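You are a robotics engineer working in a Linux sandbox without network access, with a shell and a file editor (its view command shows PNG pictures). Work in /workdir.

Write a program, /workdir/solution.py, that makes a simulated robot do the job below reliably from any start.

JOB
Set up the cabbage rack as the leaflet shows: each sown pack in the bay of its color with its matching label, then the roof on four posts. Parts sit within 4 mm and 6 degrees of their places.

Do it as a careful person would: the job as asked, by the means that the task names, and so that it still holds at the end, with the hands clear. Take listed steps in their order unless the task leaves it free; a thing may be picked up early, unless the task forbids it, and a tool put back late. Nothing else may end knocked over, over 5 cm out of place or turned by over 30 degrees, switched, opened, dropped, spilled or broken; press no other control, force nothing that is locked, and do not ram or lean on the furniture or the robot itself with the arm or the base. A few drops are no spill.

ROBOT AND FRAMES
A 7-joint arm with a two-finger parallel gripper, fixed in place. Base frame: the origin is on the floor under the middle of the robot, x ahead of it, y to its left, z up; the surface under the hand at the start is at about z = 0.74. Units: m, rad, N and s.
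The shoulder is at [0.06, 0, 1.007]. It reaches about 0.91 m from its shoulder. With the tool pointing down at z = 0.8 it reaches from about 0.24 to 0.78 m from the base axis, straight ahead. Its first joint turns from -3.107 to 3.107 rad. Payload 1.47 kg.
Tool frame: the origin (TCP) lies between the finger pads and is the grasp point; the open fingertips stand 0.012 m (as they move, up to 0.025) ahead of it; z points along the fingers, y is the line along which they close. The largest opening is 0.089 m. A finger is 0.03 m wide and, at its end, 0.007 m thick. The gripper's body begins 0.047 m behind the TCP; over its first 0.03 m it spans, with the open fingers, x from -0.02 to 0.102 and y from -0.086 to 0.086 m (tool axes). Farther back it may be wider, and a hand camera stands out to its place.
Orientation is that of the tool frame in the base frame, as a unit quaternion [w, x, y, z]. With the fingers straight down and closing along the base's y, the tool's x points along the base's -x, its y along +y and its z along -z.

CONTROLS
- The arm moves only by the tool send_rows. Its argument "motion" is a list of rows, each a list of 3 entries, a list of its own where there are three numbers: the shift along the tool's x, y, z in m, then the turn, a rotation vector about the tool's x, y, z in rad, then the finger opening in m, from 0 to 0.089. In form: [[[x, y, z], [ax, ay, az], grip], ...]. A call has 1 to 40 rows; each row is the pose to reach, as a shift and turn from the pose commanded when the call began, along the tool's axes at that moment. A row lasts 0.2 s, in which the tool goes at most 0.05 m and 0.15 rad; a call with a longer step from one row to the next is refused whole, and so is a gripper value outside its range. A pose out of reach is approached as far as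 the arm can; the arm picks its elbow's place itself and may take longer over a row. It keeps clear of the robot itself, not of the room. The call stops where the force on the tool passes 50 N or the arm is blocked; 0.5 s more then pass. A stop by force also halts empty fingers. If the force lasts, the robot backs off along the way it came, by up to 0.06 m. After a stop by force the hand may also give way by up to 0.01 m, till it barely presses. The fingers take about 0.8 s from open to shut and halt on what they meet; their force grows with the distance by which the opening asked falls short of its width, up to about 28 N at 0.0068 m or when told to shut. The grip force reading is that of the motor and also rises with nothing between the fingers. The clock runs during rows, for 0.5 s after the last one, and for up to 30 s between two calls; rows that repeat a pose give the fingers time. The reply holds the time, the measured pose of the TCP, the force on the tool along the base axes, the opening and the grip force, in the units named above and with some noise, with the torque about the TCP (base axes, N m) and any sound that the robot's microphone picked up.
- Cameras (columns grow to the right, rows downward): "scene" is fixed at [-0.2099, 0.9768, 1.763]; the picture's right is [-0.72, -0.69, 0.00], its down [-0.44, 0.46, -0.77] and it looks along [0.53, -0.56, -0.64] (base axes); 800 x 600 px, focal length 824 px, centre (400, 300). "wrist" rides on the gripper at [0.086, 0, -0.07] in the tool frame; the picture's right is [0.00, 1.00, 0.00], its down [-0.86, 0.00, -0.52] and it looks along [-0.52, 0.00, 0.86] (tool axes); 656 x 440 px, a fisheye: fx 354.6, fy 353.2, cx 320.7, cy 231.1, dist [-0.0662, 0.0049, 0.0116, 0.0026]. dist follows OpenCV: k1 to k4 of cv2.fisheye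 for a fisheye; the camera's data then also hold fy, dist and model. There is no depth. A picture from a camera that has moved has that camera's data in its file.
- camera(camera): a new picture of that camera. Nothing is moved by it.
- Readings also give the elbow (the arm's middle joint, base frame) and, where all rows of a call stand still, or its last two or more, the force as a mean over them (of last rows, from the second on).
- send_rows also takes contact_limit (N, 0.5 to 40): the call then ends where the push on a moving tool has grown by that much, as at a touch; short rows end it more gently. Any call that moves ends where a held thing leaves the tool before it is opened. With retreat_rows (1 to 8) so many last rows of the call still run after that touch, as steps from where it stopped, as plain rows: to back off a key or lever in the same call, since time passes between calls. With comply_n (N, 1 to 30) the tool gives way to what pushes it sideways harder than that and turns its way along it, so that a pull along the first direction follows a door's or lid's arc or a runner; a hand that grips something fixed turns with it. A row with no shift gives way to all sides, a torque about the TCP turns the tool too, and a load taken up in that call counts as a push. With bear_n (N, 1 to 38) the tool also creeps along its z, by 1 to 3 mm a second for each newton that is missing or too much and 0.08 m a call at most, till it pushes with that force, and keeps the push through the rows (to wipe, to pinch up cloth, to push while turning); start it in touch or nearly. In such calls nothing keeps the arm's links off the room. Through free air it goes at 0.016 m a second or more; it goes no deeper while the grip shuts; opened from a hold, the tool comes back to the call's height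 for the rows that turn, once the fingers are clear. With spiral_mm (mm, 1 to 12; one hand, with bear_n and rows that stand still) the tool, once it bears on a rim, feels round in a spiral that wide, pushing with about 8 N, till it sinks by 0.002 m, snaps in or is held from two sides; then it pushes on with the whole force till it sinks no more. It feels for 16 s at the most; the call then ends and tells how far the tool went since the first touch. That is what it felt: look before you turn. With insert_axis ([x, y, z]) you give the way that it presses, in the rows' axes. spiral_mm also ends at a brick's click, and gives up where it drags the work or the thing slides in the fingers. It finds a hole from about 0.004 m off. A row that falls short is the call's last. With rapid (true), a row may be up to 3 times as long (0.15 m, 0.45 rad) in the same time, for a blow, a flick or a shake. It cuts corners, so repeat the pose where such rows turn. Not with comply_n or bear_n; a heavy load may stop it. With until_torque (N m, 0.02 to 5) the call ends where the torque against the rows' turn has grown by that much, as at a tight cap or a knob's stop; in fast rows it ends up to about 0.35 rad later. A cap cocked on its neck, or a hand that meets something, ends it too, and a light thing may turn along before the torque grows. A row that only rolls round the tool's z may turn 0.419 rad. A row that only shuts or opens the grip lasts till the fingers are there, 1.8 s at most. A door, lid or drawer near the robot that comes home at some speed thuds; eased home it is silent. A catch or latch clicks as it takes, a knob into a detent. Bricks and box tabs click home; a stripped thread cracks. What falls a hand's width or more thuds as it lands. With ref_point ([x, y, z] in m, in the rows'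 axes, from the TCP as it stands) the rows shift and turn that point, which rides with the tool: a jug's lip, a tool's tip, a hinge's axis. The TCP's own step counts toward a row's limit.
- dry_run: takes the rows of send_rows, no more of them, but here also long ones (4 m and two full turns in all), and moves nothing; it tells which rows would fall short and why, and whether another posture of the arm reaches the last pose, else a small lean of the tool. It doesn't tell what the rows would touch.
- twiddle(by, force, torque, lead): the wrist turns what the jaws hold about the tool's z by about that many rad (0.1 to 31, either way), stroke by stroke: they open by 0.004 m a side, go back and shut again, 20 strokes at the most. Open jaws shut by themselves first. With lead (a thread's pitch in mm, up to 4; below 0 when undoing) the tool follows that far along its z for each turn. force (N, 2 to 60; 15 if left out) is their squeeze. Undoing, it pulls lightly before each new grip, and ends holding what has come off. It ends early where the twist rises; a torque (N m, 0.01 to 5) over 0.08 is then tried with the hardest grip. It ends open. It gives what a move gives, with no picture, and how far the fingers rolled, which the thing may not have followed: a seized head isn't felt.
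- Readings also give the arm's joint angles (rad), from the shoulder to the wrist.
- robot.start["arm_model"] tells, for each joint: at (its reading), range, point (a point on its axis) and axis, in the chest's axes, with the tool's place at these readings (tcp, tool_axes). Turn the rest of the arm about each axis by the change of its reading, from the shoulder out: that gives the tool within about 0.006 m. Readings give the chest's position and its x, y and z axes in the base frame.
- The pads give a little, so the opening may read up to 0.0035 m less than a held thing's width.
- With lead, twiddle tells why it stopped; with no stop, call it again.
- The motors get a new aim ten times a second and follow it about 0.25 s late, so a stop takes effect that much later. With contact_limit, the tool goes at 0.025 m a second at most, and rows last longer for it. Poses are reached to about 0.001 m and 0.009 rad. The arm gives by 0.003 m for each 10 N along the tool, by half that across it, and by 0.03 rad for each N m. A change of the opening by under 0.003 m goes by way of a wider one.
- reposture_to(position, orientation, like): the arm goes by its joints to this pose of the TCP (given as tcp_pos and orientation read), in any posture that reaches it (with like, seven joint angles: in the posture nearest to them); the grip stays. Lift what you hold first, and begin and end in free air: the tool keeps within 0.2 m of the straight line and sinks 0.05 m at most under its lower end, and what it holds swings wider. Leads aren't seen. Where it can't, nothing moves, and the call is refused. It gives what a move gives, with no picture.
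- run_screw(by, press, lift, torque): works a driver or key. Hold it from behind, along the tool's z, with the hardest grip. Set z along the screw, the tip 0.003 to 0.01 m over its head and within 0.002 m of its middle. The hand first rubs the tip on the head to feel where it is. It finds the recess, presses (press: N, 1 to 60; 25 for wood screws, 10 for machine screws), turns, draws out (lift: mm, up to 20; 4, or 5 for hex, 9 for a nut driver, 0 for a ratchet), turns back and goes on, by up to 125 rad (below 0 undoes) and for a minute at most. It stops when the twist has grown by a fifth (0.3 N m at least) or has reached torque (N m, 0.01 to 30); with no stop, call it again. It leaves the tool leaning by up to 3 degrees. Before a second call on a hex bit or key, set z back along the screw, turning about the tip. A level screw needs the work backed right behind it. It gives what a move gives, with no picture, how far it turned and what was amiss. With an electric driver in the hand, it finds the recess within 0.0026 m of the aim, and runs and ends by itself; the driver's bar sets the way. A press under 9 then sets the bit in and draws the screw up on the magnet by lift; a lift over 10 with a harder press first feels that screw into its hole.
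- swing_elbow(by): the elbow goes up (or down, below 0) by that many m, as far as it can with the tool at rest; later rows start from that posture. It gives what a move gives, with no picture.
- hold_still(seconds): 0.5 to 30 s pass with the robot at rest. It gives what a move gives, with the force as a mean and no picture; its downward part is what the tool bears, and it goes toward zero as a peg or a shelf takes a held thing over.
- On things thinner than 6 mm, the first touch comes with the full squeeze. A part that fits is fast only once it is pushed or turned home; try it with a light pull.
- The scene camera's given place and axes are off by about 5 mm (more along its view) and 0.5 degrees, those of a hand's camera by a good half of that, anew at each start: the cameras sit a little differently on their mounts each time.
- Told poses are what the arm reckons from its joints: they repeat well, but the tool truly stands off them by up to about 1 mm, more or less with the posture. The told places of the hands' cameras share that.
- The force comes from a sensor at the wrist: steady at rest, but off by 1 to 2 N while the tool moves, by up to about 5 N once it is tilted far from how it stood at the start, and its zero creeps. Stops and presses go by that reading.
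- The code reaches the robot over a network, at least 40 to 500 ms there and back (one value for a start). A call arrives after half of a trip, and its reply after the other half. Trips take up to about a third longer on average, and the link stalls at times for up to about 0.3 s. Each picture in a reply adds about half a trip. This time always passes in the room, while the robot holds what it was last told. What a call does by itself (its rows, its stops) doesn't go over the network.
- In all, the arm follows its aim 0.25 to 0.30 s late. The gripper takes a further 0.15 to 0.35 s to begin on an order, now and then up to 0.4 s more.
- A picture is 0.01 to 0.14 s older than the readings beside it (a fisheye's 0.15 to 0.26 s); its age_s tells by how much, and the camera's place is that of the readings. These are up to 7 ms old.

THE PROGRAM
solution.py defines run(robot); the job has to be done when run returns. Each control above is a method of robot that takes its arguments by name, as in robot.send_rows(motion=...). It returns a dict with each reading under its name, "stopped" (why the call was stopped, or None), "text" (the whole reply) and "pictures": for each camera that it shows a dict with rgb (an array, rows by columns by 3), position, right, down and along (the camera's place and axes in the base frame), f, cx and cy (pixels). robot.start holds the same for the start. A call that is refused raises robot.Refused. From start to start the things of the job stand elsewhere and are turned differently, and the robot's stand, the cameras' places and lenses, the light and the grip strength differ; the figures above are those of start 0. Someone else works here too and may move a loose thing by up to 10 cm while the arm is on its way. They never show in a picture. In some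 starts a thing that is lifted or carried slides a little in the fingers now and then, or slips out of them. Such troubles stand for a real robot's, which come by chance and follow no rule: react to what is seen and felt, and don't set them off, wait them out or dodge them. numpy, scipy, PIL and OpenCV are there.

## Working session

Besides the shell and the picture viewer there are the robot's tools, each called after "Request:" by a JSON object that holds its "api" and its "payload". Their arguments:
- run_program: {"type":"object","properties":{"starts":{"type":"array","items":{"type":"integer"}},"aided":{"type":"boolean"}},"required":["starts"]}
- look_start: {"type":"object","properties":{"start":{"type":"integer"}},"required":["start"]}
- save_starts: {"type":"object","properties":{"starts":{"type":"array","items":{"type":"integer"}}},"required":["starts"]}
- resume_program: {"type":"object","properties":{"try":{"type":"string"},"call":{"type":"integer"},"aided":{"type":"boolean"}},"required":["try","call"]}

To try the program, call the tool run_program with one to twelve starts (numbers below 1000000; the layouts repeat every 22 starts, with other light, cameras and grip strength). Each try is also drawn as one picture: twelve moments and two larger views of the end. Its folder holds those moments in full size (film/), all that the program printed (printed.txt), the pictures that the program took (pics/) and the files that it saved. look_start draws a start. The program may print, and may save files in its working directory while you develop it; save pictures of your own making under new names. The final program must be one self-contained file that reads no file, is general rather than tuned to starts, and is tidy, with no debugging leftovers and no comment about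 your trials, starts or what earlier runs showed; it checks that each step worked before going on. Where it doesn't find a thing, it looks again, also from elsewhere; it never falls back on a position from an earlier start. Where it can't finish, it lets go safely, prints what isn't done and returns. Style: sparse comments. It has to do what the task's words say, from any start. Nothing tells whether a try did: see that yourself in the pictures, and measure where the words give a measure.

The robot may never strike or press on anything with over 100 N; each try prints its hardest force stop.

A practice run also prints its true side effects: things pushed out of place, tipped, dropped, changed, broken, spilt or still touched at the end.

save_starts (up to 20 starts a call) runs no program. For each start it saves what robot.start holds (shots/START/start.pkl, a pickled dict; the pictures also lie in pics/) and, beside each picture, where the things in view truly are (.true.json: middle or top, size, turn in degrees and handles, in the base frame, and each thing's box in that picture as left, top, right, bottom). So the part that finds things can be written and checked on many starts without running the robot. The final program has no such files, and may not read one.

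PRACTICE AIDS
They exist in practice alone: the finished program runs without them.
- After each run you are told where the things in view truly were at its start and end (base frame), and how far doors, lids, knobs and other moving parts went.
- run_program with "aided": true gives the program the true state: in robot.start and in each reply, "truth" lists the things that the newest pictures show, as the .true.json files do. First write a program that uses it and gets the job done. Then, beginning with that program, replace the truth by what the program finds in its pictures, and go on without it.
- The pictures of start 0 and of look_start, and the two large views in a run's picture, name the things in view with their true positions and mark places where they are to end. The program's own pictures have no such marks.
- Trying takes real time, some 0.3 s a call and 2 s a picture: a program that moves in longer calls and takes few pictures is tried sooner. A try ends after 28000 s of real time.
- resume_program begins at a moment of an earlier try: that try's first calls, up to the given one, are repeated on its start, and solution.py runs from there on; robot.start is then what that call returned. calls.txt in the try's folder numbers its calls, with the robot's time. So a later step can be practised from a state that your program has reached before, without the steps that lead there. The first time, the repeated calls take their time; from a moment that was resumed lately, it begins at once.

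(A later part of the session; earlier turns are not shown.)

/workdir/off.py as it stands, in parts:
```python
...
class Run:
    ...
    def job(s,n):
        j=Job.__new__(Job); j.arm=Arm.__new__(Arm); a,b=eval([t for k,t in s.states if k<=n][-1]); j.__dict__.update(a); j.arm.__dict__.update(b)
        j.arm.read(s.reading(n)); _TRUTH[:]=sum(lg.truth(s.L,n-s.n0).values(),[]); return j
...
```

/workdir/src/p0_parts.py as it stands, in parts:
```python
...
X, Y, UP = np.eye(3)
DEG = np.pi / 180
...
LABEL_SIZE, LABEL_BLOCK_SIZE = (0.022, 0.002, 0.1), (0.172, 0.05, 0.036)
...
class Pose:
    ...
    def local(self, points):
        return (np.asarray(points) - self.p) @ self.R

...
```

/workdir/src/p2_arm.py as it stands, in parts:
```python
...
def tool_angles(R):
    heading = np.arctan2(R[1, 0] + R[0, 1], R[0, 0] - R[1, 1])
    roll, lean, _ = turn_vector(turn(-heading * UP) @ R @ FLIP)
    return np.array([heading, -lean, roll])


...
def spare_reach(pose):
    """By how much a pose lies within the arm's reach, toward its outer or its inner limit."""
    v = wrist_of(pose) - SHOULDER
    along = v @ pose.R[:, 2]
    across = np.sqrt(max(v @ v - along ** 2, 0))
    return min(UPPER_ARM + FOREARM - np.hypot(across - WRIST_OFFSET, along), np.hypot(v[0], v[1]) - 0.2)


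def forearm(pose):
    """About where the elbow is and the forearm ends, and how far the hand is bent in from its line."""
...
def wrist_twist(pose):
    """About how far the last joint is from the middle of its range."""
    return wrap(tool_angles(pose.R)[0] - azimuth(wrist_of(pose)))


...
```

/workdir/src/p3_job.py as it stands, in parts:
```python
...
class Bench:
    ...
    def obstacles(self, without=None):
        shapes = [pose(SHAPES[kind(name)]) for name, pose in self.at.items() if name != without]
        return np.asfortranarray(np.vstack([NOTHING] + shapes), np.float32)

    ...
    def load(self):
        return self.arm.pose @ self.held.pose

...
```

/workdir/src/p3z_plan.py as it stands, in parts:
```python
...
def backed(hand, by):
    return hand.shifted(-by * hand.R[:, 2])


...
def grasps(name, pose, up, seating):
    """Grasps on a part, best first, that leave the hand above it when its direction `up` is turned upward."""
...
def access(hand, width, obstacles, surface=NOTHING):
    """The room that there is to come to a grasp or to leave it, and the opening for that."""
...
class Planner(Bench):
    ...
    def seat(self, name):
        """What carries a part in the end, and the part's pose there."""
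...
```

```bash
cd /workdir; for s in 190 191 192 193 194 195; do echo "== $s"; grep -E 'seated .* label|STEP straighten|squeezed|SETBACK|STOP|prepare roof' runs/047_start$s/notes.txt | awk '/seated/{t=$NF; sub(/\].*/,"",t); printf "%s:%s q%.2f m%.0f %s; ",$1,substr($4,1,1),$6,$10,t; next} /straighten/{printf "[ST] "; next} /squeezed/{printf "gap%s ",$4; next} /prepare roof/{printf "\n  ROOF "; next} {printf "<%s> ",substr($0,1,90)}'; echo; done
```

```text
== 190
182:r q0.68 m7 t6; 201:b q0.71 m6 t6; 220:p q0.66 m0 t0; 242:g q0.69 m7 t7; [ST] 248:g q0.69 m7 t7; [ST] 253:g q0.66 m7 t7; [ST] 258:g q0.68 m7 t7; 277:y q0.69 m8 t7; [ST] gap0.022 285:y q0.74 m0 t0; [ST] gap0.022 373:b q0.74 m1 t1; [ST] 375:g q0.67 m8 t7; [ST] 377:g q0.68 m8 t7; [ST] 379:g q0.68 m8 t7; [ST] gap0.022 386:r q0.61 m0 t2; 
  ROOF 390:g q0.71 m7 t7; 390:r q0.81 m1 t2; 390:y q0.75 m1 t0; 390:b q0.78 m1 t1; 390:p q0.71 m1 t0; 
== 191
153:r q0.81 m8 t7; 172:b q0.69 m7 t7; 191:p q0.70 m3 t4; 210:g q0.74 m7 t7; [ST] gap0.022 218:g q0.74 m1 t0; 237:y q0.71 m8 t7; [ST] gap0.022 245:y q0.77 m1 t2; [ST] gap0.022 332:b q0.83 m1 t0; [ST] gap0.022 339:r q0.81 m2 t2; 
  ROOF 343:g q0.74 m0 t0; 343:r q0.76 m1 t2; 343:y q0.79 m1 t2; 343:b q0.75 m1 t0; 343:p q0.74 m2 t3; 
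== 192
134:r q0.71 m1 t0; 153:b q0.80 m7 t6; 173:p q0.73 m8 t7; [ST] gap0.022 181:p q0.73 m2 t2; 201:g q0.69 m8 t7; [ST] gap0.022 211:g q0.71 m0 t0; 231:y q0.65 m7 t7; [ST] gap0.022 239:y q0.54 m0 t2; [ST] gap0.022 327:b q0.80 m1 t0; 
  ROOF 331:g q0.73 m1 t0; 331:r q0.81 m1 t0; 331:y q0.78 m1 t2; 331:b q0.78 m0 t0; 331:p q0.71 m1 t2; 
== 193
146:r q0.66 m7 t6; 165:b q0.71 m6 t5; 183:p q0.64 m7 t7; [ST] gap0.022 191:p q0.76 m0 t1; <213 381s    STOP None [0.711 0.281 0.86] [0.712 0.285 0.916] [0.8 0.5 -0.2] 0.026 [0.405 1> 215:g q0.65 m7 t7; [ST] gap0.022 223:g q0.64 m0 t0; 243:y q0.69 m8 t7; [ST] gap0.022 251:y q0.69 m0 t1; [ST] gap0.022 338:b q0.79 m0 t1; [ST] gap0.022 345:r q0.78 m1 t0; 
  ROOF 349:g q0.72 m1 t0; 349:r q0.76 m1 t0; 349:y q0.83 m1 t0; 349:b q0.69 m1 t0; 349:p q0.69 m1 t0; 
== 194
134:r q0.75 m6 t7; 153:b q0.75 m7 t7; 172:p q0.68 m7 t7; [ST] gap0.022 180:p q0.84 m0 t0; 199:g q0.69 m7 t7; [ST] 207:g q0.66 m7 t7; [ST] 212:g q0.69 m7 t7; [ST] 217:g q0.69 m8 t7; 237:y q0.69 m7 t7; [ST] gap0.022 245:y q0.74 m0 t0; <260 527s    STOP None [0.623 0.356 0.945] [0.621 0.355 0.936] [-0.7 -0.5 9.3] 0.0158 [0.69> [ST] gap0.022 337:b q0.72 m1 t0; [ST] 339:g q0.65 m8 t7; [ST] 341:g q0.67 m8 t7; [ST] 343:g q0.65 m8 t7; [ST] gap0.022 351:r q0.69 m1 t2; 
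  ROOF 355:g q0.84 m0 t0; 355:r q0.94 m1 t2; 355:y q0.73 m0 t0; 355:b q0.75 m1 t0; 355:p q0.72 m1 t0; 
== 195
133:r q0.77 m1 t0; 152:b q0.72 m7 t7; 170:p q0.77 m7 t6; [ST] gap0.022 178:p q0.69 m1 t2; 197:g q0.67 m7 t7; [ST] gap0.022 207:g q0.72 m1 t0; 227:y q0.69 m2 t3; <261 589s    STOP None [0.663 -0.057 0.945] [0.662 -0.0568 0.936] [-0.8 -0.2 10.1] 0.016 [-> [ST] gap0.022 318:b q0.81 m1 t1; 
  ROOF 322:g q0.78 m1 t0; 322:r q0.90 m0 t0; 322:y q0.73 m2 t2; 322:b q0.76 m1 t1; 322:p q0.72 m3 t2; 
```

```bash
cd /workdir && sed -n '/^242 /,/^258 /p' runs/047_start190/notes.txt | cut -c1-150 | head -12; sed -n '/^199 /,/^217 /p' runs/047_start194/notes.txt | cut -c1-150 | head; grep -A3 -B3 STOP runs/047_start193/notes.txt | cut -c1-200; cat > ts2.py <<'E'
from off import *
for run,n in (('047_start190',242),('047_start194',199)):
    j=Run(run).job(n); name='green label'; obstacles=j.obstacles(name); k=0
    for g in grasps(name,j.seat(name)[1],UP,True):
        if g.width==LABEL_SIZE[0]:
            h=g.hand; k+=1
            if k<8 or k%40==0: print(k,(tool_angles(h.R)/DEG).round(),j.at[name].local(h.p).round(3),np.round(access(h,.04,obstacles),4),round(spare_reach(h),3),round(forearm(h)[2],2),round(wrist_twist(h),2),round(spare_reach(backed(h,.06)),3))
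E
python ts2.py
```

```text
242 473s    seated green label 0.689 [-4.26 -0.281 2.08] 6.66 True T[0.2 -1.1 1.9 y0.1 t7]
242 473s STEP straighten green label
242 473s    straighten green label 0.00807 0.057 [-0 0.0076 93] [-11.8 -0 0.86]
248 483s    seated green label 0.694 [-4.06 -0.404 1.33] 6.98 True T[0.0 -1.2 1.2 y-0.2 t7]
248 483s STEP straighten green label
248 483s    straighten green label 0.00807 0.057 [-0 0.0076 93] [-11.8 -0 0.86]
253 491s    seated green label 0.657 [-3.82 -0.419 1.79] 7.16 True T[-0.0 -1.5 1.6 y0.2 t7]
253 491s STEP straighten green label
253 491s    straighten green label 0.00807 0.057 [-0 0.0076 93] [-11.8 -0 0.86]
258 499s    seated green label 0.676 [-4.19 -0.528 1.77] 7.09 True T[-0.0 -1.1 1.6 y0.2 t7]
199 403s    seated green label 0.692 [3.45 -1.01 0.203] 7.36 True T[-1.6 -0.2 -0.2 y-0.0 t7]
199 403s STEP straighten green label
201 409s    reposture [0.456 0.098 0.044 1.41 -0.002 1.59 0.007]
201 409s    straighten green label 0.00715 0.057 [0 -0.0452 93] [13.4 0 0.795]
207 420s    seated green label 0.657 [3.4 -1.38 -0.0946] 7.41 True T[-1.9 -0.3 -0.5 y0.0 t7]
207 420s STEP straighten green label
207 420s    straighten green label 0.00715 0.057 [0 -0.0452 93] [13.4 0 0.795]
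212 428s    seated green label 0.685 [3.58 -1.12 0.0259] 7.43 True T[-1.6 -0.4 -0.3 y-0.1 t7]
212 428s STEP straighten green label
212 428s    straighten green label 0.00715 0.057 [0 -0.0452 93] [13.4 0 0.795]
204 367s    seated green pack 0.943 [0.508 1.62 0.392] 1.06 True T[1.5 -0.7 0.4 y0.4 t0]
210 377s    lowered [-0.0206 -0.68 -0.22] [0.2 0.5 0.5] 0.002
210 377s LEAN IT green label
213 381s    STOP None [0.711 0.281 0.86] [0.712 0.285 0.916] [0.8 0.5 -0.2] 0.026 [0.405 1.22 0.127 0.436 -0.192 1.52 -1.08]
213 381s    tight way -0.0071 [0.0112 0.03] [0.715 0.274 0.944]
215 387s    seated green label 0.648 [-1.9 0.761 -2.28] 7.07 True T[1.5 -0.2 -1.8 y1.0 t7]
215 387s STEP straighten green label
1 [-12.  -0.   1.] [-0.     0.     0.093] [0.0081 0.057 ] 0.048 1.16 -0.58 0.036
2 [-12.   4.   1.] [-0.    -0.001  0.093] [0.008 0.057] 0.064 1.04 -0.6 0.055
3 [-12.  -4.   1.] [-0.     0.001  0.093] [0.0081 0.057 ] 0.032 1.28 -0.56 0.016
4 [-12.  -0.   1.] [-0.     0.     0.101] [0.0085 0.057 ] 0.047 1.18 -0.58 0.033
5 [-12.  -8.   1.] [-0.     0.002  0.093] [0.0082 0.057 ] 0.017 1.43 -0.55 -0.003
6 [-12.   8.   1.] [-0.    -0.002  0.093] [0.0081 0.057 ] 0.079 0.93 -0.61 0.074
7 [-12.   4.   1.] [-0.    -0.001  0.101] [0.0085 0.057 ] 0.063 1.06 -0.59 0.053
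40 [-12.  16.   1.] [-0.    -0.004  0.082] [0.0055 0.051 ] 0.11 0.7 -0.65 0.113
80 [168.  -8.  -1.] [-0.    -0.002  0.083] [0.0055 0.051 ] 0.081 0.91 2.53 0.076
120 [-12.  20.   1.] [-0.    -0.004  0.037] [-1.     0.089] 0.126 0.51 -0.67 0.138
160 [-12.  32.   1.] [-0.    -0.007  0.036] [-1.     0.089] 0.16 0.21 -0.72 0.183
200 [168. -32.  -1.] [ 0.    -0.007  0.051] [-1.     0.089] 0.16 0.24 2.42 0.182
240 [168. -60.  -1.] [-0.    -0.011  0.062] [-1.     0.089] 0.206 -0.43 2.3 0.247
1 [13.  0.  1.] [ 0.    -0.     0.093] [0.0072 0.057 ] 0.07 1.1 -0.27 0.057
2 [13. -4.  1.] [0.    0.001 0.093] [0.0072 0.057 ] 0.052 1.23 -0.26 0.035
3 [13.  4.  1.] [ 0.    -0.001  0.093] [0.0072 0.057 ] 0.088 0.97 -0.28 0.079
4 [13.  0.  1.] [ 0.    -0.     0.101] [0.0072 0.057 ] 0.069 1.12 -0.27 0.054
5 [13. -8.  1.] [0.    0.002 0.093] [0.0072 0.057 ] 0.034 1.37 -0.26 0.013
6 [13.  8.  1.] [ 0.    -0.002  0.093] [0.0072 0.057 ] 0.106 0.85 -0.29 0.101
7 [13. -4.  1.] [0.    0.001 0.101] [0.0072 0.057 ] 0.051 1.25 -0.26 0.032
40 [-167.    4.   -1.] [0.    0.001 0.093] [0.0072 0.057 ] 0.052 1.23 2.88 0.035
80 [13. 44.  1.] [ 0.    -0.009  0.089] [0.0072 0.057 ] 0.232 -0.2 -0.38 0.235
120 [-167.    8.   -1.] [0.    0.002 0.068] [-1.     0.089] 0.038 1.31 2.89 0.019
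160 [-167.  -12.   -1.] [ 0.    -0.003  0.053] [-1.     0.089] 0.128 0.65 2.84 0.132
200 [13. 60.  1.] [ 0.    -0.011  0.061] [-1.     0.089] 0.233 -0.72 -0.42 0.186
240 [-167.  -44.   -1.] [ 0.    -0.009  0.049] [-1.     0.089] 0.229 -0.29 2.76 0.235
```

```bash
cd /workdir && python - <<'E'
import pickle,numpy as np
for run,a,b in (('047_start190',243,251),('047_start194',202,211)):
    s,L=pickle.load(open('runs/%s/log.pkl'%run,'rb'))
    for n in range(a,b):
        name,kw,r=L[n-1]
        if name=='send_rows': print(n,len(kw['motion']),kw.get('contact_limit'),np.round(kw['motion'][-1][0],4),r['tcp_pos'],r['ft_force'],r['torque'],r['finger_gap'],str(r['stopped'])[:70])
E
```

```text
243 3 None [0. 0. 0.] [0.7106, 0.2418, 0.9557] [0.1, -0.1, 0.3] [-0.01, 0.03, 0.0] 0.0568 None
244 4 None [-0.031   0.0013  0.029 ] [0.6817, 0.246, 0.925] [0.0, 0.0, 0.7] [-0.02, 0.0, 0.01] 0.0568 None
245 13 3 [ 0.0001 -0.0002  0.0601] [0.6826, 0.2463, 0.8859] [0.2, 0.2, 1.3] [-0.07, 0.04, 0.01] 0.0568 stopped in row 10: the force on the tool changed by as much as was ask
246 6 None [-0.0006 -0.0006 -0.0389] [0.6815, 0.2472, 0.9248] [0.3, 0.2, 0.5] [-0.05, 0.06, 0.0] 0.0568 None
247 4 None [ 0.0292 -0.0014 -0.0312] [0.7103, 0.242, 0.9557] [0.1, 0.3, 0.4] [-0.07, 0.01, 0.0] 0.0568 None
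249 4 None [-0.0309  0.0013  0.0291] [0.6818, 0.2468, 0.9245] [0.1, 0.1, 0.5] [-0.03, 0.03, 0.01] 0.0568 None
250 12 3 [0.0001 0.0001 0.0599] [0.6822, 0.247, 0.8855] [-0.2, 0.1, 1.0] [-0.05, -0.02, 0.0] 0.0568 stopped in row 10: the force on the tool changed by as much as was ask
202 3 None [0. 0. 0.] [0.5028, 0.2398, 1.1511] [0.4, -0.1, 0.4] [0.03, 0.06, -0.03] 0.0569 None
203 10 None [ 0.1323 -0.0077  0.2324] [0.6243, 0.3143, 0.9244] [0.2, 0.2, 0.7] [-0.03, 0.04, -0.03] 0.0569 None
204 12 3 [ 0.     -0.0001  0.0599] [0.6241, 0.3146, 0.8846] [0.0, 0.2, 1.5] [-0.03, 0.0, -0.03] 0.0569 stopped in row 10: the force on the tool changed by as much as was ask
205 6 None [ 0.0002  0.0001 -0.0401] [0.6239, 0.3143, 0.9242] [-0.1, -0.1, 0.2] [0.02, -0.01, -0.04] 0.0569 None
206 4 None [ 0.0291 -0.0015 -0.0314] [0.6526, 0.3218, 0.9557] [0.1, -0.3, 0.3] [0.05, 0.03, -0.03] 0.0569 None
208 4 None [-0.0311  0.0011  0.0291] [0.6238, 0.3144, 0.9246] [0.6, -0.5, 0.5] [0.08, 0.09, -0.03] 0.0569 None
209 12 3 [0.0002 0.0001 0.06  ] [0.6245, 0.3149, 0.8847] [0.2, 0.1, 1.5] [-0.02, 0.03, -0.03] 0.0569 stopped in row 10: the force on the tool changed by as much as was ask
210 6 None [-0.0003 -0.0002 -0.04  ] [0.6239, 0.3144, 0.9244] [0.0, 0.1, 0.0] [0.0, 0.01, -0.03] 0.0569 None
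```

```bash
cd /workdir && ls src && wc -l src/*.py && cat build.sh
```

```text
dev.py
p0_parts.py
p1_vision.py
p1z_skin.py
p2_arm.py
p3_job.py
p3z_plan.py
p4_steps.py
    96 src/dev.py
   209 src/p0_parts.py
   402 src/p1_vision.py
   220 src/p1z_skin.py
   225 src/p2_arm.py
   348 src/p3_job.py
   261 src/p3z_plan.py
   534 src/p4_steps.py
  2295 total
#!/bin/bash
# ./build.sh | ./build.sh final | ./build.sh RUN_FOLDER CALL (state for resume_program)
cd /workdir
python3 - "$1" <<'P'
import glob,sys
files=sorted(glob.glob('src/p[0-9]*.py'))+([] if sys.argv[1]=='final' else ['src/dev.py'])
s='\n\n\n'.join(open(f).read().strip('\n') for f in files)+'\n'
if sys.argv[1]=='final': s=''.join(l for l in s.splitlines(True) if not l.rstrip().endswith('# DEV'))
open('solution.py','w').write(s)
P
if [ -n "$2" ]; then echo >> solution.py; echo "_N0[0] = $2" >> solution.py; echo "_RESUME = $(grep "^$2 " runs/$1/states.txt | tail -1 | cut -d' ' -f2-)" >> solution.py; fi
python3 -m py_compile solution.py && wc -l solution.py
# SAB="{'post':(4,2)},seed,(lo,hi)" ./build.sh ... : deliberate drops (dev only)
if [ -n "$SAB" ]; then echo >> solution.py; echo "_SABOTAGE, _SEED, _ROWS = $SAB" >> solution.py; fi
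if [ -n "$ONLY" ]; then echo >> solution.py; echo "PARTS[$ONLY:] = []; _LIMIT[0] = ${LIMIT:-1100}" >> solution.py; fi
```

```bash
cd /workdir && cat src/p4_steps.py
```

```text
# ---------------------------------------------------------------- the job

# How far a part may have slid in the fingers, along and about the tool's axes.
SLIDE = np.array([0.008, 0.0004, 0.012, 0.01, 0.25, 0.01])
PECKS = [(0, 0), (1, 0), (-1, 0), (0, 1), (0, -1), (2, 0), (-2, 0)]
# A label either stands on its blunt tip or has tipped against one end of its slot.
LEANS = [Pose(0.025 * UP, turn(angle * DEG * Y)) @ Pose(-0.025 * UP) for angle in (-7.5, 7.5)]
PATIENCE, MOST_STEPS, MOST_THINKING = 48, 160, 1500


def sits_in(name, pose, seat, play=0.0):
    centre = centre_of(name)
    turned = min(pose.angle(Pose(seat.p, seat.R @ turn(angle * DEG * UP))) for angle in SOCKETS[kind(name)].turns)
    off, tilt = {'label': (0.007, 14 * DEG), 'post': (0.005, 9 * DEG)}.get(kind(name), (0.005, 5 * DEG))
    return np.linalg.norm(pose(centre) - seat(centre)) < off + play and turned < tilt


class Job(Planner):
    def __init__(self, robot):
        super().__init__(robot)
        self.done, self.prepared, self.roof_moves, self.shaken = set(), set(), 0, False
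        self.doubts, self.shown, self.last_shown, self.upset, self.aside = 0, False, None, False, False
        self.origin, self.leaning, self.straightened = (None, None), set(), collections.Counter()

    # ---- taking

    def confirm(self, name, view):
        """Updates the pose of a part that is about to be taken; tells whether it was seen."""
        if name in self.fallen:
            pose, likeness = find_near(name, [self.for_finding(name, view)], self.at[name], 0.002 * LEVEL_WAY)
            note('   confirm', name, likeness, (pose.p - self.at[name].p) * 1000, off_truth(name, pose))  # DEV
            if likeness > 0.3:
                self.at[name] = pose
            return likeness > 0.3
        return self.measure(self.on[name][0] if name in self.on else name, view)

    def lose(self, name):
        for part in [name] + self.riders(name):
            self.done.discard(part)
            self.leaning.discard(part)
            self.lost[part] = self.forget(part)

    def pick(self, names):
        arm, fallen = self.arm, [name for name in names if name in self.fallen]
        # Taking other packs first makes room for a fallen one, unless that is in their way.
        urgent = any(name not in PACKS or (abs(self.at['rack'].local(self.at[name].p)[:2]) < (0.25, 0.14)).all() for name in fallen)
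        grasp = self.choose(fallen) or self.choose([name for name in names if name not in fallen and not urgent])
        name = (fallen or names)[0]
        if grasp is None and name != 'roof' and self.apart(name, 'roof') < 0.02 and self.roof_moves < 3:
            grasp = self.plan('roof', self.at['roof'], 1, 0.002)
        if grasp is None and self.at[name].p[2] > TABLE + 0.15:
            self.lose(name)
            raise Setback('the %s cannot be got at' % name)
        if grasp is None:
            return self.nudge(name)
        name, before = grasp.name, self.at[grasp.name]
        back = standoff(grasp.hand, before(SHAPES[kind(name)]))
        arm.set_grip(self.can_take(grasp, before, self.obstacles(name), 0.001))
        self.failed.append(grasp.hand)
        self.travel(backed(grasp.hand, back))
        self.failed.pop()
        view = self.look()
        if not self.confirm(name, view):
            return self.locate(self.on[name][0], 0.36) if name in self.on else self.lose(name)
        self.glance(view, self.on[name][0] if name in self.on else name)
        pose = self.at[name]
        grasp = grasp._replace(hand=pose @ before.inverse() @ grasp.hand)
        opening = self.can_take(grasp, pose, self.obstacles(name), 0.001)
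        if opening and pose.distance(before) < 0.01 and pose.angle(before) < 8 * DEG:
            arm.set_grip(opening)
            arm.move(backed(grasp.hand, back - 0.012))
            self.take(grasp)

    def take(self, grasp):
        arm, name, pose, opening = self.arm, grasp.name, self.at[grasp.name], self.arm.grip
        away = arm.aim
        if arm.feel(grasp.hand.p - arm.aim.p, 5) and not (grasp.touch and arm.pose.distance(grasp.hand) < 0.005):
            trouble = 'the fingers met something on the way to the ' + name
        elif name in STANDING and name not in self.fallen and not (
                self.measure(name, self.look()) and self.at[name].distance(pose) < 0.005 and self.at[name].angle(pose) < 5 * DEG):
            trouble = 'the %s is not where it was' % name
        else:
            if grasp.touch:
                arm.set_grip(min(opening, grasp.width + 0.012))
                arm.feel(-(OVER_FLOOR + 0.004) * UP, 3, 0.0015)
            arm.set_grip(grasp.grip.squeeze)
            note('   gripped', name, arm.gap, arm.force, (arm.pose.p - grasp.hand.p) * 1000)  # DEV
            trouble = None if self.holds(grasp.grip) and arm.gap < 1.5 * grasp.width + 0.002 else 'the fingers missed the ' + name
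        if trouble:
            self.failed.append(grasp.hand)
            arm.set_grip(opening)
            arm.move(away, step=0.012)
            if name in self.fallen:
                self.lose(name)
            raise Setback(trouble)
        rise = LIFT if name in self.on or name in self.fallen else 0.03
        self.origin = self.on.get(name, (None,))[0], pose
        self.shaken |= bool(self.riders(name))
        self.held = Hold(name, self.between_pads(arm.pose.inverse() @ self.forget(name), grasp.grip), grasp.grip)
        self.misses, self.doubts, self.shown, self.upset = 0, 0, False, False
        self.aside = grasp.askew or (name == 'roof' and len(self.done) < len(PARTS) - 1)
        sabotage(self)  # DEV
        arm.shift(rise * UP, 0.009)

    @staticmethod
    def between_pads(pose, grip):
        """A part's pose in the hand once the pads have squared it and brought it to their middle."""
        axis = max((pose.R @ axis for axis in grip.axes), key=lambda axis: axis @ Y)
        pad = (fingertip(grip.width) - PAD) * UP
        pose = Pose(pad, turn_between(axis, Y)) @ pose.shifted(-pad)
        return pose.shifted(-pose(grip.points[0])[1] * Y)

    def holds(self, grip):
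        return self.arm.gap > max(0.4 * grip.width, grip.squeeze + 0.0012)

    def check_hold(self):
        name, inhand, grip = self.held
        if not self.holds(grip):
            raise Setback('the %s has left the fingers' % name)
        slid = POST_SHAFT - inhand.local([0, 0, fingertip(0)])[2]
        if name in POSTS and self.arm.gap < 0.8 * grip.width and slid > 0.012:
            self.held = Hold(name, inhand @ Pose(-(slid + 0.004) * UP), grip)
            raise Setback('the %s has slid down to its tenon' % name)

    def nudge(self, name):
        """Pushes or draws a part that the fingers cannot get round into the open."""
        arm, before = self.arm, self.at[name]
        hand, on_top, by = self.plan_nudge(name)
        note('   nudge', name, hand.p, tool_angles(hand.R) / DEG, on_top, by)  # DEV
        self.failed.append(hand)
        arm.set_grip(0.0)
        self.travel(hand.shifted(0.04 * UP))
        if self.confirm(name, self.look()) and self.at[name].distance(before) < 0.01:
            touched = arm.feel(-(0.04 + 0.01 * on_top) * UP, 3, 0.003)
            if touched == on_top and arm.pose.p[2] < hand.p[2] + 0.01:
                self.shaken |= name != 'roof' and self.apart(name, 'rack') < 0.02
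                self.at[name] = self.at[name].shifted(by)
                if on_top:
                    arm.follow(4 * [arm.aim] + arm.route([arm.aim.shifted(by)], 0.006), bear_n=12, insert_axis=(-UP @ arm.aim.R).tolist())
                else:
                    arm.feel(by + 0.006 * unit(by), 7, 0.004)
                arm.follow(arm.route([arm.aim.shifted(0.025 * UP - 0.008 * unit(by))], 0.008))
                arm.settle()
            arm.shift(0.03 * UP)
        self.lose(name)

    # ---- the part in the hand

    def hand_for(self, pose):
        return pose @ self.held.pose.inverse()

    def note_load(self, pose):
        self.held = self.held._replace(pose=self.arm.pose.inverse() @ pose)

    def slid(self, views, spread=SLIDE):
        hand = self.arm.pose
        return find_near(self.held.name, views, self.load, spread, hand.R, self.load.local(hand([0, 0, PAD])))[0]

    def see_load(self):
        """Measures how the load sits in the fingers; gives the picture with it blanked out, or None if that took a trip."""
        self.check_hold()
        name, view, load = self.held.name, self.look(), self.load
        if held_blind(name, self.held.pose):
            pose, sure = load, True
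        elif name in STANDING:
            pose, sure = self.fit_load(view)
        elif name in POSTS:
            pose, quality = fit([view], post_model(), load, np.array([0.001, 0.001, 0.001, 0.05, 0.05, 1e-5]), 0.008, load.local(self.arm.pose.p))
            sure = quality > 0.3 and pose.distance(load) < (0.008 if self.shown else 0.004)
            note('   held post', quality, (pose.p - load.p) * 1000, off_truth(name, pose))  # DEV
        elif abs(self.held.pose.R[1, 1]) > 0.5:
            # A label that is held by its faces shows only its edge: that tells whether it has slid, but not how.
            pose, sure = load, abs(label_end(view, name, load, self.arm.pose.p)) < 0.0055
            note('   held label', label_end(view, name, load, self.arm.pose.p) * 1000, off_truth(name, load))  # DEV
        else:
            pose, sure = self.fit_label(view)
        if sure:
            self.note_load(pose)
        elif self.doubts < 3:
            return self.show_load()
        return self.without_load(view)

    def fit_load(self, view):
        """The pose of a held pack or roof by its edges, and whether that is sure."""
        name, load = self.held.name, self.load
        model, pivot = self.model(name), load.local(self.arm.pose.p)
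        starts = [load]
        for _ in range(2):
            fits = [fit([view], model, start, LOOSE, pivot=pivot) for start in starts]
            quality, score, pose = max(((q, agreement(view, model, pose), pose) for pose, q in fits), key=lambda f: f[0] + f[1])
            note('   held', name, quality, score, load.local(pose.p) * 1000, turn_vector(load.R.T @ pose.R) / DEG, off_truth(name, pose))  # DEV
            if quality > 0.65 and score > 0.8 and len(starts) == 1:
                break
            found = self.slid([view], SLIDE + (0, 0.003, 0, 0.12, 0, 0.12))
            starts = [pose, found] + ([found @ Pose(np.zeros(3), turn(np.pi * UP))] if name in PACKS else [])
        return pose, quality > 0.5 and score > 0.6

    def fit_label(self, view):
        """The same for a label that is held by its edges."""
        load = self.load
        model, pivot = self.model(self.held.name), load.local(self.arm.pose([0, 0, 0.025]))
        fits = [fit([view], model, start, np.array([0.001, 0.001, 0.003, 0.1, 0.02, 0.03]), 0.004, pivot) for start in (load, self.slid([view]))]
        pose, quality = max(fits, key=lambda f: f[1])
        note('   held label by edges', [f[1] for f in fits], (pose.p - load.p) * 1000, pose.tilt / DEG, off_truth(self.held.name, load), off_truth(self.held.name, pose))  # DEV
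        return pose, quality > 0.45

    def scene_view(self, grey=None, fix=np.zeros(6)):
        picture = self.robot.camera(camera='scene')['pictures']['scene']
        grey = bench_grey(picture['rgb']) if grey is None else grey
        return View(picture, grey, fix, self.arm.pose, self.arm.gap), grey

    def show_load(self):
        """Holds the load side on to the scene camera, which sees what the hand's camera cannot tell."""
        name, rack, model = self.held.name, self.at['rack'], self.model('rack')
        self.doubts += 1
        before, grey = self.scene_view()
        side, obstacles, options = heading_of(before.camera.p - rack.p), self.obstacles(), []
        lean = lean_of(turn_between(self.load.R[:, 2], UP) @ self.arm.pose.R)
        skin = Skin(name, 900, np.zeros(3))
        material = skin.patches[0][0]
        for x, y, z, sign in itertools.product(span(-0.3, 0.3, 0.1), (-0.25, -0.18, -0.1), (0.1, 0.17), (-1, 1)):
            hand = Pose(rack([x, y, z]), tool(side + sign * np.pi / 2, np.clip(lean, -0.5, 0.5)))
            hand = hand.shifted(-hand.R @ self.held.pose.p)
            load = hand @ self.held.pose
            behind = before.share(material, load(3 * SHAPES[kind(name)] - 2 * centre_of(name)))
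            if comfortable(hand, 2.6) and self.room(hand, obstacles) > 0.025 and not np.isnan(behind):
                hidden = max(hidden_by_arm(hand, load.p, before.camera.p), -0.03)
                tried = self.doubts > 1 and hand.distance(self.last_shown) < 0.15
                risk = tried + 1.5 * (not self.on_ground([load.p]))
                options.append((10 * hidden + 2 * behind + risk + hand.distance(self.arm.pose), len(options), hand))
        if not options:
            raise Setback('no place to show the ' + name)
        self.last_shown = min(options)[-1]
        self.travel(self.last_shown)
        self.check_hold()
        scene, _ = self.scene_view(grey)
        scene.expected[..., 1] = 1 - cv2.dilate(before.material(material), np.ones((3, 3)))
        seen, _ = search(before, model, rack.p, 0.04, rack.yaw + np.arange(-2, 3) * DEG)
        fix = np.r_[0, 0, 0, turn_vector(turn_between(unit(before.told.local(seen.p)), unit(before.told.local(rack.p))))]
        quality = fit([before, scene], model, rack, np.full(6, 1e-4), 0.008, fix=fix)[1]
        pose = self.slid([scene] if name in POSTS else [self.look(), scene], 1.3 * SLIDE)
        likeness = skin.likeness([scene], pose)
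        note('   shown', quality, fix * 1000, likeness, self.load.local(pose.p) * 1000, turn_vector(self.arm.pose.R.T @ pose.R @ self.load.R.T @ self.arm.pose.R) / DEG, off_truth(name, self.load), off_truth(name, pose))  # DEV
        if quality > 0.3 and likeness > 0.3:
            self.note_load(pose)
            self.shown = True

    # ---- placing

    def bring(self, pose):
        """Carries the load to a pose; it comes from above, as it may have slid on the way."""
        hand = self.hand_for(pose)
        self.travel(within_reach(hand.shifted((SAG[kind(self.held.name)] - SAG['pack']) * UP), min(0.004, spare_reach(hand))))
        self.check_hold()
        if self.arm.aim.distance(hand) > 0.005:
            self.arm.move(hand)

    def carry(self):
        self.check_hold()
        name, inhand, _ = self.held
        if self.upset:
            self.upset = False
            return self.see_load() if name in STANDING else self.show_load()
        seat = self.misses < 3 and not self.aside and self.way_in(name, inhand, self.arm.gap, self.obstacles(), self.arm.aim)
        self.put_in(name, seat) if seat else self.put_down(name)

    def lower(self, to, stages):
        """Lowers the load through (height over `to`, force, step) till it touches; gives that height, or None."""
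        for height, limit, step in stages:
            if self.arm.feel((to.p[2] + height - self.load.p[2]) * UP, limit, step):
                self.check_hold()
                note('   lowered', (self.load.p - to.p) * 1000, self.arm.force, self.arm.gap)  # DEV
                return self.load.p[2] - to.p[2]
        note('   no touch')  # DEV

    def release(self, pose):
        arm, name = self.arm, self.held.name
        opening = access(arm.pose.shifted(0.003 * UP), arm.gap, self.obstacles())
        arm.set_grip(opening[1] if opening[0] > 0 else arm.gap + 0.0055)
        self.held = None
        self.at[name] = pose
        with contextlib.suppress(Setback):
            arm.move(backed(arm.aim, standoff(arm.pose, pose(SHAPES[kind(name)]))), step=0.012)

    def put_down(self, name):
        if name in PACKS and self.see_load() is None:
            return
        place = self.free_place()
        self.bring(place.shifted(HOVER * UP))
        view = self.see_load() if name in STANDING else self.without_load(self.look())
        if view is None or self.load.angle(place) > 5 * DEG:
            return
        self.glance(view)
        if box_distance(place, corners_of(SIZES[kind(name)])[None], self.obstacles()) < 0.006:
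            return
        self.arm.move(self.hand_for(place.shifted(0.02 * UP)))
        self.lower(place, ((0.006, 3, 0.005), (-0.025, 3, 0.0012)))
        self.release(place)
        if name not in STANDING or place.tilt > DEG:
            self.fallen.add(name)
        if not self.confirm(name, self.look()):
            self.lose(name)
        if name == 'roof':
            self.roof_moves += 1
            self.prepared.discard(name)
            for other in self.fallen - {name}:
                self.lose(other)

    def put_in(self, name, seat):
        arm, socket = self.arm, SOCKETS[kind(name)]
        carrier, before = self.seat(name)
        self.bring(seat.shifted((socket.depth + HOVER) * UP - socket.before * before.R[:, 1]))
        expected, view = self.load, self.see_load()
        if view is None:
            return
        if not self.measure('rack', view) and (name, 'rack') not in self.prepared:
            self.prepared.add((name, 'rack'))
            return self.relocate_rack()
        if name in LABELS:
            self.place(carrier, self.check_seated(carrier, view) or self.at[carrier])
        seat = self.seat(name)[1] @ before.inverse() @ seat
        if seat.distance(before) > 0.01 or self.load.distance(expected) > 0.01 or self.load.angle(seat) > 6 * DEG:
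            return
        arm.move(self.hand_for(seat.shifted((socket.depth + HOVER - 0.008) * UP)))
        stages = ((socket.depth + 0.005, 4, 0.005), (socket.depth - 0.009, socket.rim, 0.0015), (0.006, socket.touch, 0.005), (-0.012, socket.touch, 0.0012))
        ahead = heading_vector(tool_angles(arm.aim.R)[0])
        for along, across in np.roll(PECKS, -self.misses * (name == 'roof'), axis=0):
            by = (seat.p - self.load.p) * (1, 1, 0) + 0.0022 * (along * ahead + across * np.cross(UP, ahead))
            if np.linalg.norm(by) > 0.0005:
                arm.shift(by)
            height = self.lower(seat, stages)
            if height is not None and height < socket.home:
                lean_it(self, name)  # DEV
                self.release(seat)
                self.mount(name, carrier, seat)
                return self.verify(name, [self.look()] if name in STANDING else [])
            if height is None or abs(height - socket.depth) > 0.005 or (name in LABELS and not self.shown):
                break
            arm.shift((socket.depth + 0.005 - height) * UP)
        self.misses += 1
        arm.shift((seat.p[2] + socket.depth + HOVER - self.load.p[2]).clip(0.015) * UP, 0.008)
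        if name != 'roof':
            self.prepared.discard((name, 'rack'))
            self.relocate_rack() if name in PACKS or self.misses > 1 else self.show_load()

    def relocate_rack(self):
        """Looks for the rack again; the roof has to be set aside for that, as it fills the picture."""
        if self.held.name == 'roof':
            self.aside = True
        else:
            self.locate('rack', 0.42)

    # ---- checking

    def mount(self, name, carrier, pose):
        self.on[name] = carrier, self.at[carrier].inverse() @ pose
        self.place(name, pose)
        self.fallen.discard(name)
        if carrier == self.seat(name)[0]:
            self.done.add(name)

    def check_seated(self, name, view):
        """The pose of a part if a picture shows it in its seat, or in its block."""
        seat = self.seat(name)[1] if name in self.done else self.at[name]
        if name in POSTS:
            pose, quality = find_near(name, [self.for_finding(name, view)], self.at[name], np.array([0.0015] * 3 + [0.03] * 3))
        else:
            starts = [self.at[name]] + [self.at[name] @ lean for lean in LEANS if name in LABELS]
            fits = [fit([view], self.model(name), start, LOOSE / 3, 0.005, (1 + (name in STANDING)) * centre_of(name)) for start in starts]
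            pose, quality = max(fits, key=lambda found: found[1])
        note('   seated', name, quality, seat.local(pose(centre_of(name)) - centre_of(name)) * 1000, pose.tilt / DEG, sits_in(name, pose, seat), off_truth(name, pose))  # DEV
        return pose if quality > (0.3 if name in POSTS else 0.5) and sits_in(name, pose, seat, 0.005 * (name not in self.done)) else None

    def facing_side(self, name):
        pose = self.at[name]
        return min(pose.yaw + np.pi / 2, pose.yaw - np.pi / 2, key=lambda heading: abs(wrap(heading - azimuth(pose.p))))

    def verify(self, name, views):
        """Makes sure that a part is where it is thought to sit, by the given pictures or by new ones from two sides."""
        base = 'rack' if name in self.done else self.on[name][0]
        point, height, backs = self.at[name](1.4 * centre_of(name)), 0.19, (-0.11, 0.11)
        if name not in PACKS + LABELS:
            point, height, backs = self.at[base].p + 0.1 * UP, 0.28, (0.0, 0.14)
        closer = (self.look_at(point, height, back, self.facing_side(base)) for back in backs)
        pose = next(filter(None, (self.check_seated(name, view) for view in itertools.chain(views, closer))), None)
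        self.leaning.discard(name)
        if pose is None:
            self.lose(name)
        elif name in LABELS and name in self.done and abs(pose.R[2, 0]) > 4 * DEG:
            self.leaning.add(name)

    def straighten(self, name):
        """Stands a label that leans in its slot upright, by closing the fingers lightly on its edges."""
        arm, obstacles = self.arm, self.obstacles(name)
        self.straightened[name] += 1
        hands = (grasp.hand for grasp in grasps(name, self.seat(name)[1], UP, True) if grasp.width == LABEL_SIZE[0])
        for hand in timely(hands, 5):
            room, opening = access(hand, LABEL_SIZE[0] + 0.018, obstacles)
            if room > 0.002 and comfortable(hand, bend=WELL_BENT) and comfortable(backed(hand, 0.06)):
                note('   straighten', name, room, opening, self.at[name].local(hand.p) * 1000, tool_angles(hand.R) / DEG)  # DEV
                arm.set_grip(opening)
                self.travel(backed(hand, 0.06))
                if not arm.feel(hand.p - arm.aim.p, 3):
                    arm.set_grip(LABEL_SIZE[0] - 0.001)
                    note('   squeezed', arm.gap, arm.force)  # DEV
                    arm.set_grip(opening)
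                arm.move(backed(hand, 0.06), step=0.012)
                break
        self.verify(name, [])

    def find_again(self, name):
        """A part that was lost over its seat or on its way from its block may have dropped in; else it is hunted for."""
        last, (carrier, seat), (block, taken_at) = self.lost[name], self.seat(name), self.origin
        sockets = [(carrier, seat)] * bool(last.distance(seat) > 0.001 and np.hypot(*(last.p - seat.p)[:2]) < 0.025)
        sockets += [self.origin] * (block == kind(name) + ' block')
        self.origin = None, taken_at
        for socket in sockets:
            del self.lost[name]
            self.mount(name, *socket)
            self.verify(name, [])
            if name in self.on:
                return
            self.lost[name] = last
        self.at[name], fallen = self.hunt(name, [seat, taken_at or last])
        del self.lost[name]
        if sits_in(name, self.at[name], seat):
            self.mount(name, carrier, seat)
        elif fallen:
            self.fallen.add(name)

    def read_labels(self):
        """Finds out which label stands where in their block."""
        for _ in range(3):
            block = self.at['label block']
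            view = self.look_at(block.p + 0.06 * UP, 0.2, -0.09, self.facing_side('label block'))
            if not self.measure('label block', view):
                self.locate('label block')
            elif self.at['label block'].distance(block) < 0.02:
                break
        block = self.at['label block']
        faces = [block(lattice(x + span(-0.012, 0.012, 0.001), 0, span(0.04, 0.108, 0.002))) for x in LABEL_SEATS]
        for name, k in match_colours([view], faces, LABELS).items():
            self.place(name, block @ Pose([LABEL_SEATS[k], 0, BLOCK_FLOOR]))

    def inspect(self):
        """Looks over all that is set up: before the roof hides it, and when it may have been disturbed."""
        self.shaken = False
        views = [self.locate('rack', 0.4)]
        views.append(self.look_at(self.at['rack'].p + 0.06 * UP, 0.3, 0.16, self.at['rack'].yaw + np.pi / 2))
        for name in PARTS[:-1]:
            if name in self.done:
                self.verify(name, views[::1 if name in PACKS else -1])

    def prepare(self, what):
        {'label': self.read_labels, 'post': lambda: self.locate('post block', 0.36), 'roof': self.inspect}[what]()
        self.prepared.add(what)

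    def next_step(self):
        if self.ground is None:
            return self.get_to_know,
        if self.held:
            return self.carry,
        if self.lost:
            return self.find_again, next(iter(self.lost))
        left = [name for name in PARTS if name not in self.done]
        for name in sorted(self.leaning):
            if left and self.straightened[name] < 3:
                return self.straighten, name
        if left and self.shaken and not self.fallen:
            return self.inspect,
        if left and left[0] not in PACKS and kind(left[0]) not in self.prepared:
            return self.prepare, kind(left[0])
        if left:
            alike = [name for name in left if kind(name) == kind(left[0])]
            return self.pick, sorted(alike, key=lambda name: radius(self.at[name].p))

    def recover(self):
        """After a setback: notes what has left the fingers, and gets clear of whatever the hand touches."""
        arm = self.arm
        arm.settle()
        if self.held and not self.holds(self.held.grip):
            note('LOST', self.held.name, self.load.p)  # DEV
            self.lost[self.held.name], self.held = self.load, None
        elif self.held:
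            self.misses, self.upset = self.misses + 1, True
        clear = within_reach(arm.pose.shifted(0.04 * UP))
        for _ in range(2):
            if arm.pose.p[2] < min(1.05, clear.p[2] - 0.01):
                arm.follow(arm.route([clear], 0.012))
        if self.ground is not None:
            self.glance(self.without_load(self.look()))

    def complete(self):
        """Works till all is done or nothing helps any more; gives the last trouble."""
        most, strain, trouble = 0, 0, None
        for _ in timely(range(MOST_STEPS), MOST_THINKING):
            if not self.next_step() or strain >= PATIENCE:
                break
            step, *what = self.next_step()
            checkpoint(self, step.__name__, *what)  # DEV
            try:
                self.limber_up()
                step(*what)
            except Exception as caught:
                note('SETBACK', caught) if isinstance(caught, (Setback, self.robot.Refused)) else note('CRASH', repr(caught), [(f.name, f.lineno) for f in traceback.extract_tb(caught.__traceback__)])  # DEV
                strain, trouble = strain + (12 if step == self.find_again else 3), caught
                with contextlib.suppress(Setback, self.robot.Refused):
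                    self.recover()
            most, strain = max(most, len(self.done)), 0 if len(self.done) > most else strain + 1
        return trouble

    def withdraw(self):
        """Sets down what is still held and takes the hand away."""
        arm = self.arm
        for attempt in range(6):
            try:
                if not self.held:
                    return self.go_up()
                if attempt < 3:
                    self.put_down(self.held.name)
                elif arm.feel((TABLE - arm.pose.p[2]) * UP, 4) and self.load(SHAPES[kind(self.held.name)])[:, 2].min() < TABLE + 0.08:
                    self.release(self.load)
            except (Setback, self.robot.Refused):
                self.recover()


def run(robot):
    job = Job(robot)
    restore(job)  # DEV
    trouble = job.complete()
    job.withdraw()
    left = [name for name in PARTS if name not in job.done] + ['the %s leans' % name for name in sorted(job.leaning)]
    print('Not done: %s. Last trouble: %s.' % (', '.join(left), trouble) if left else 'The cabbage rack is set up.')
```

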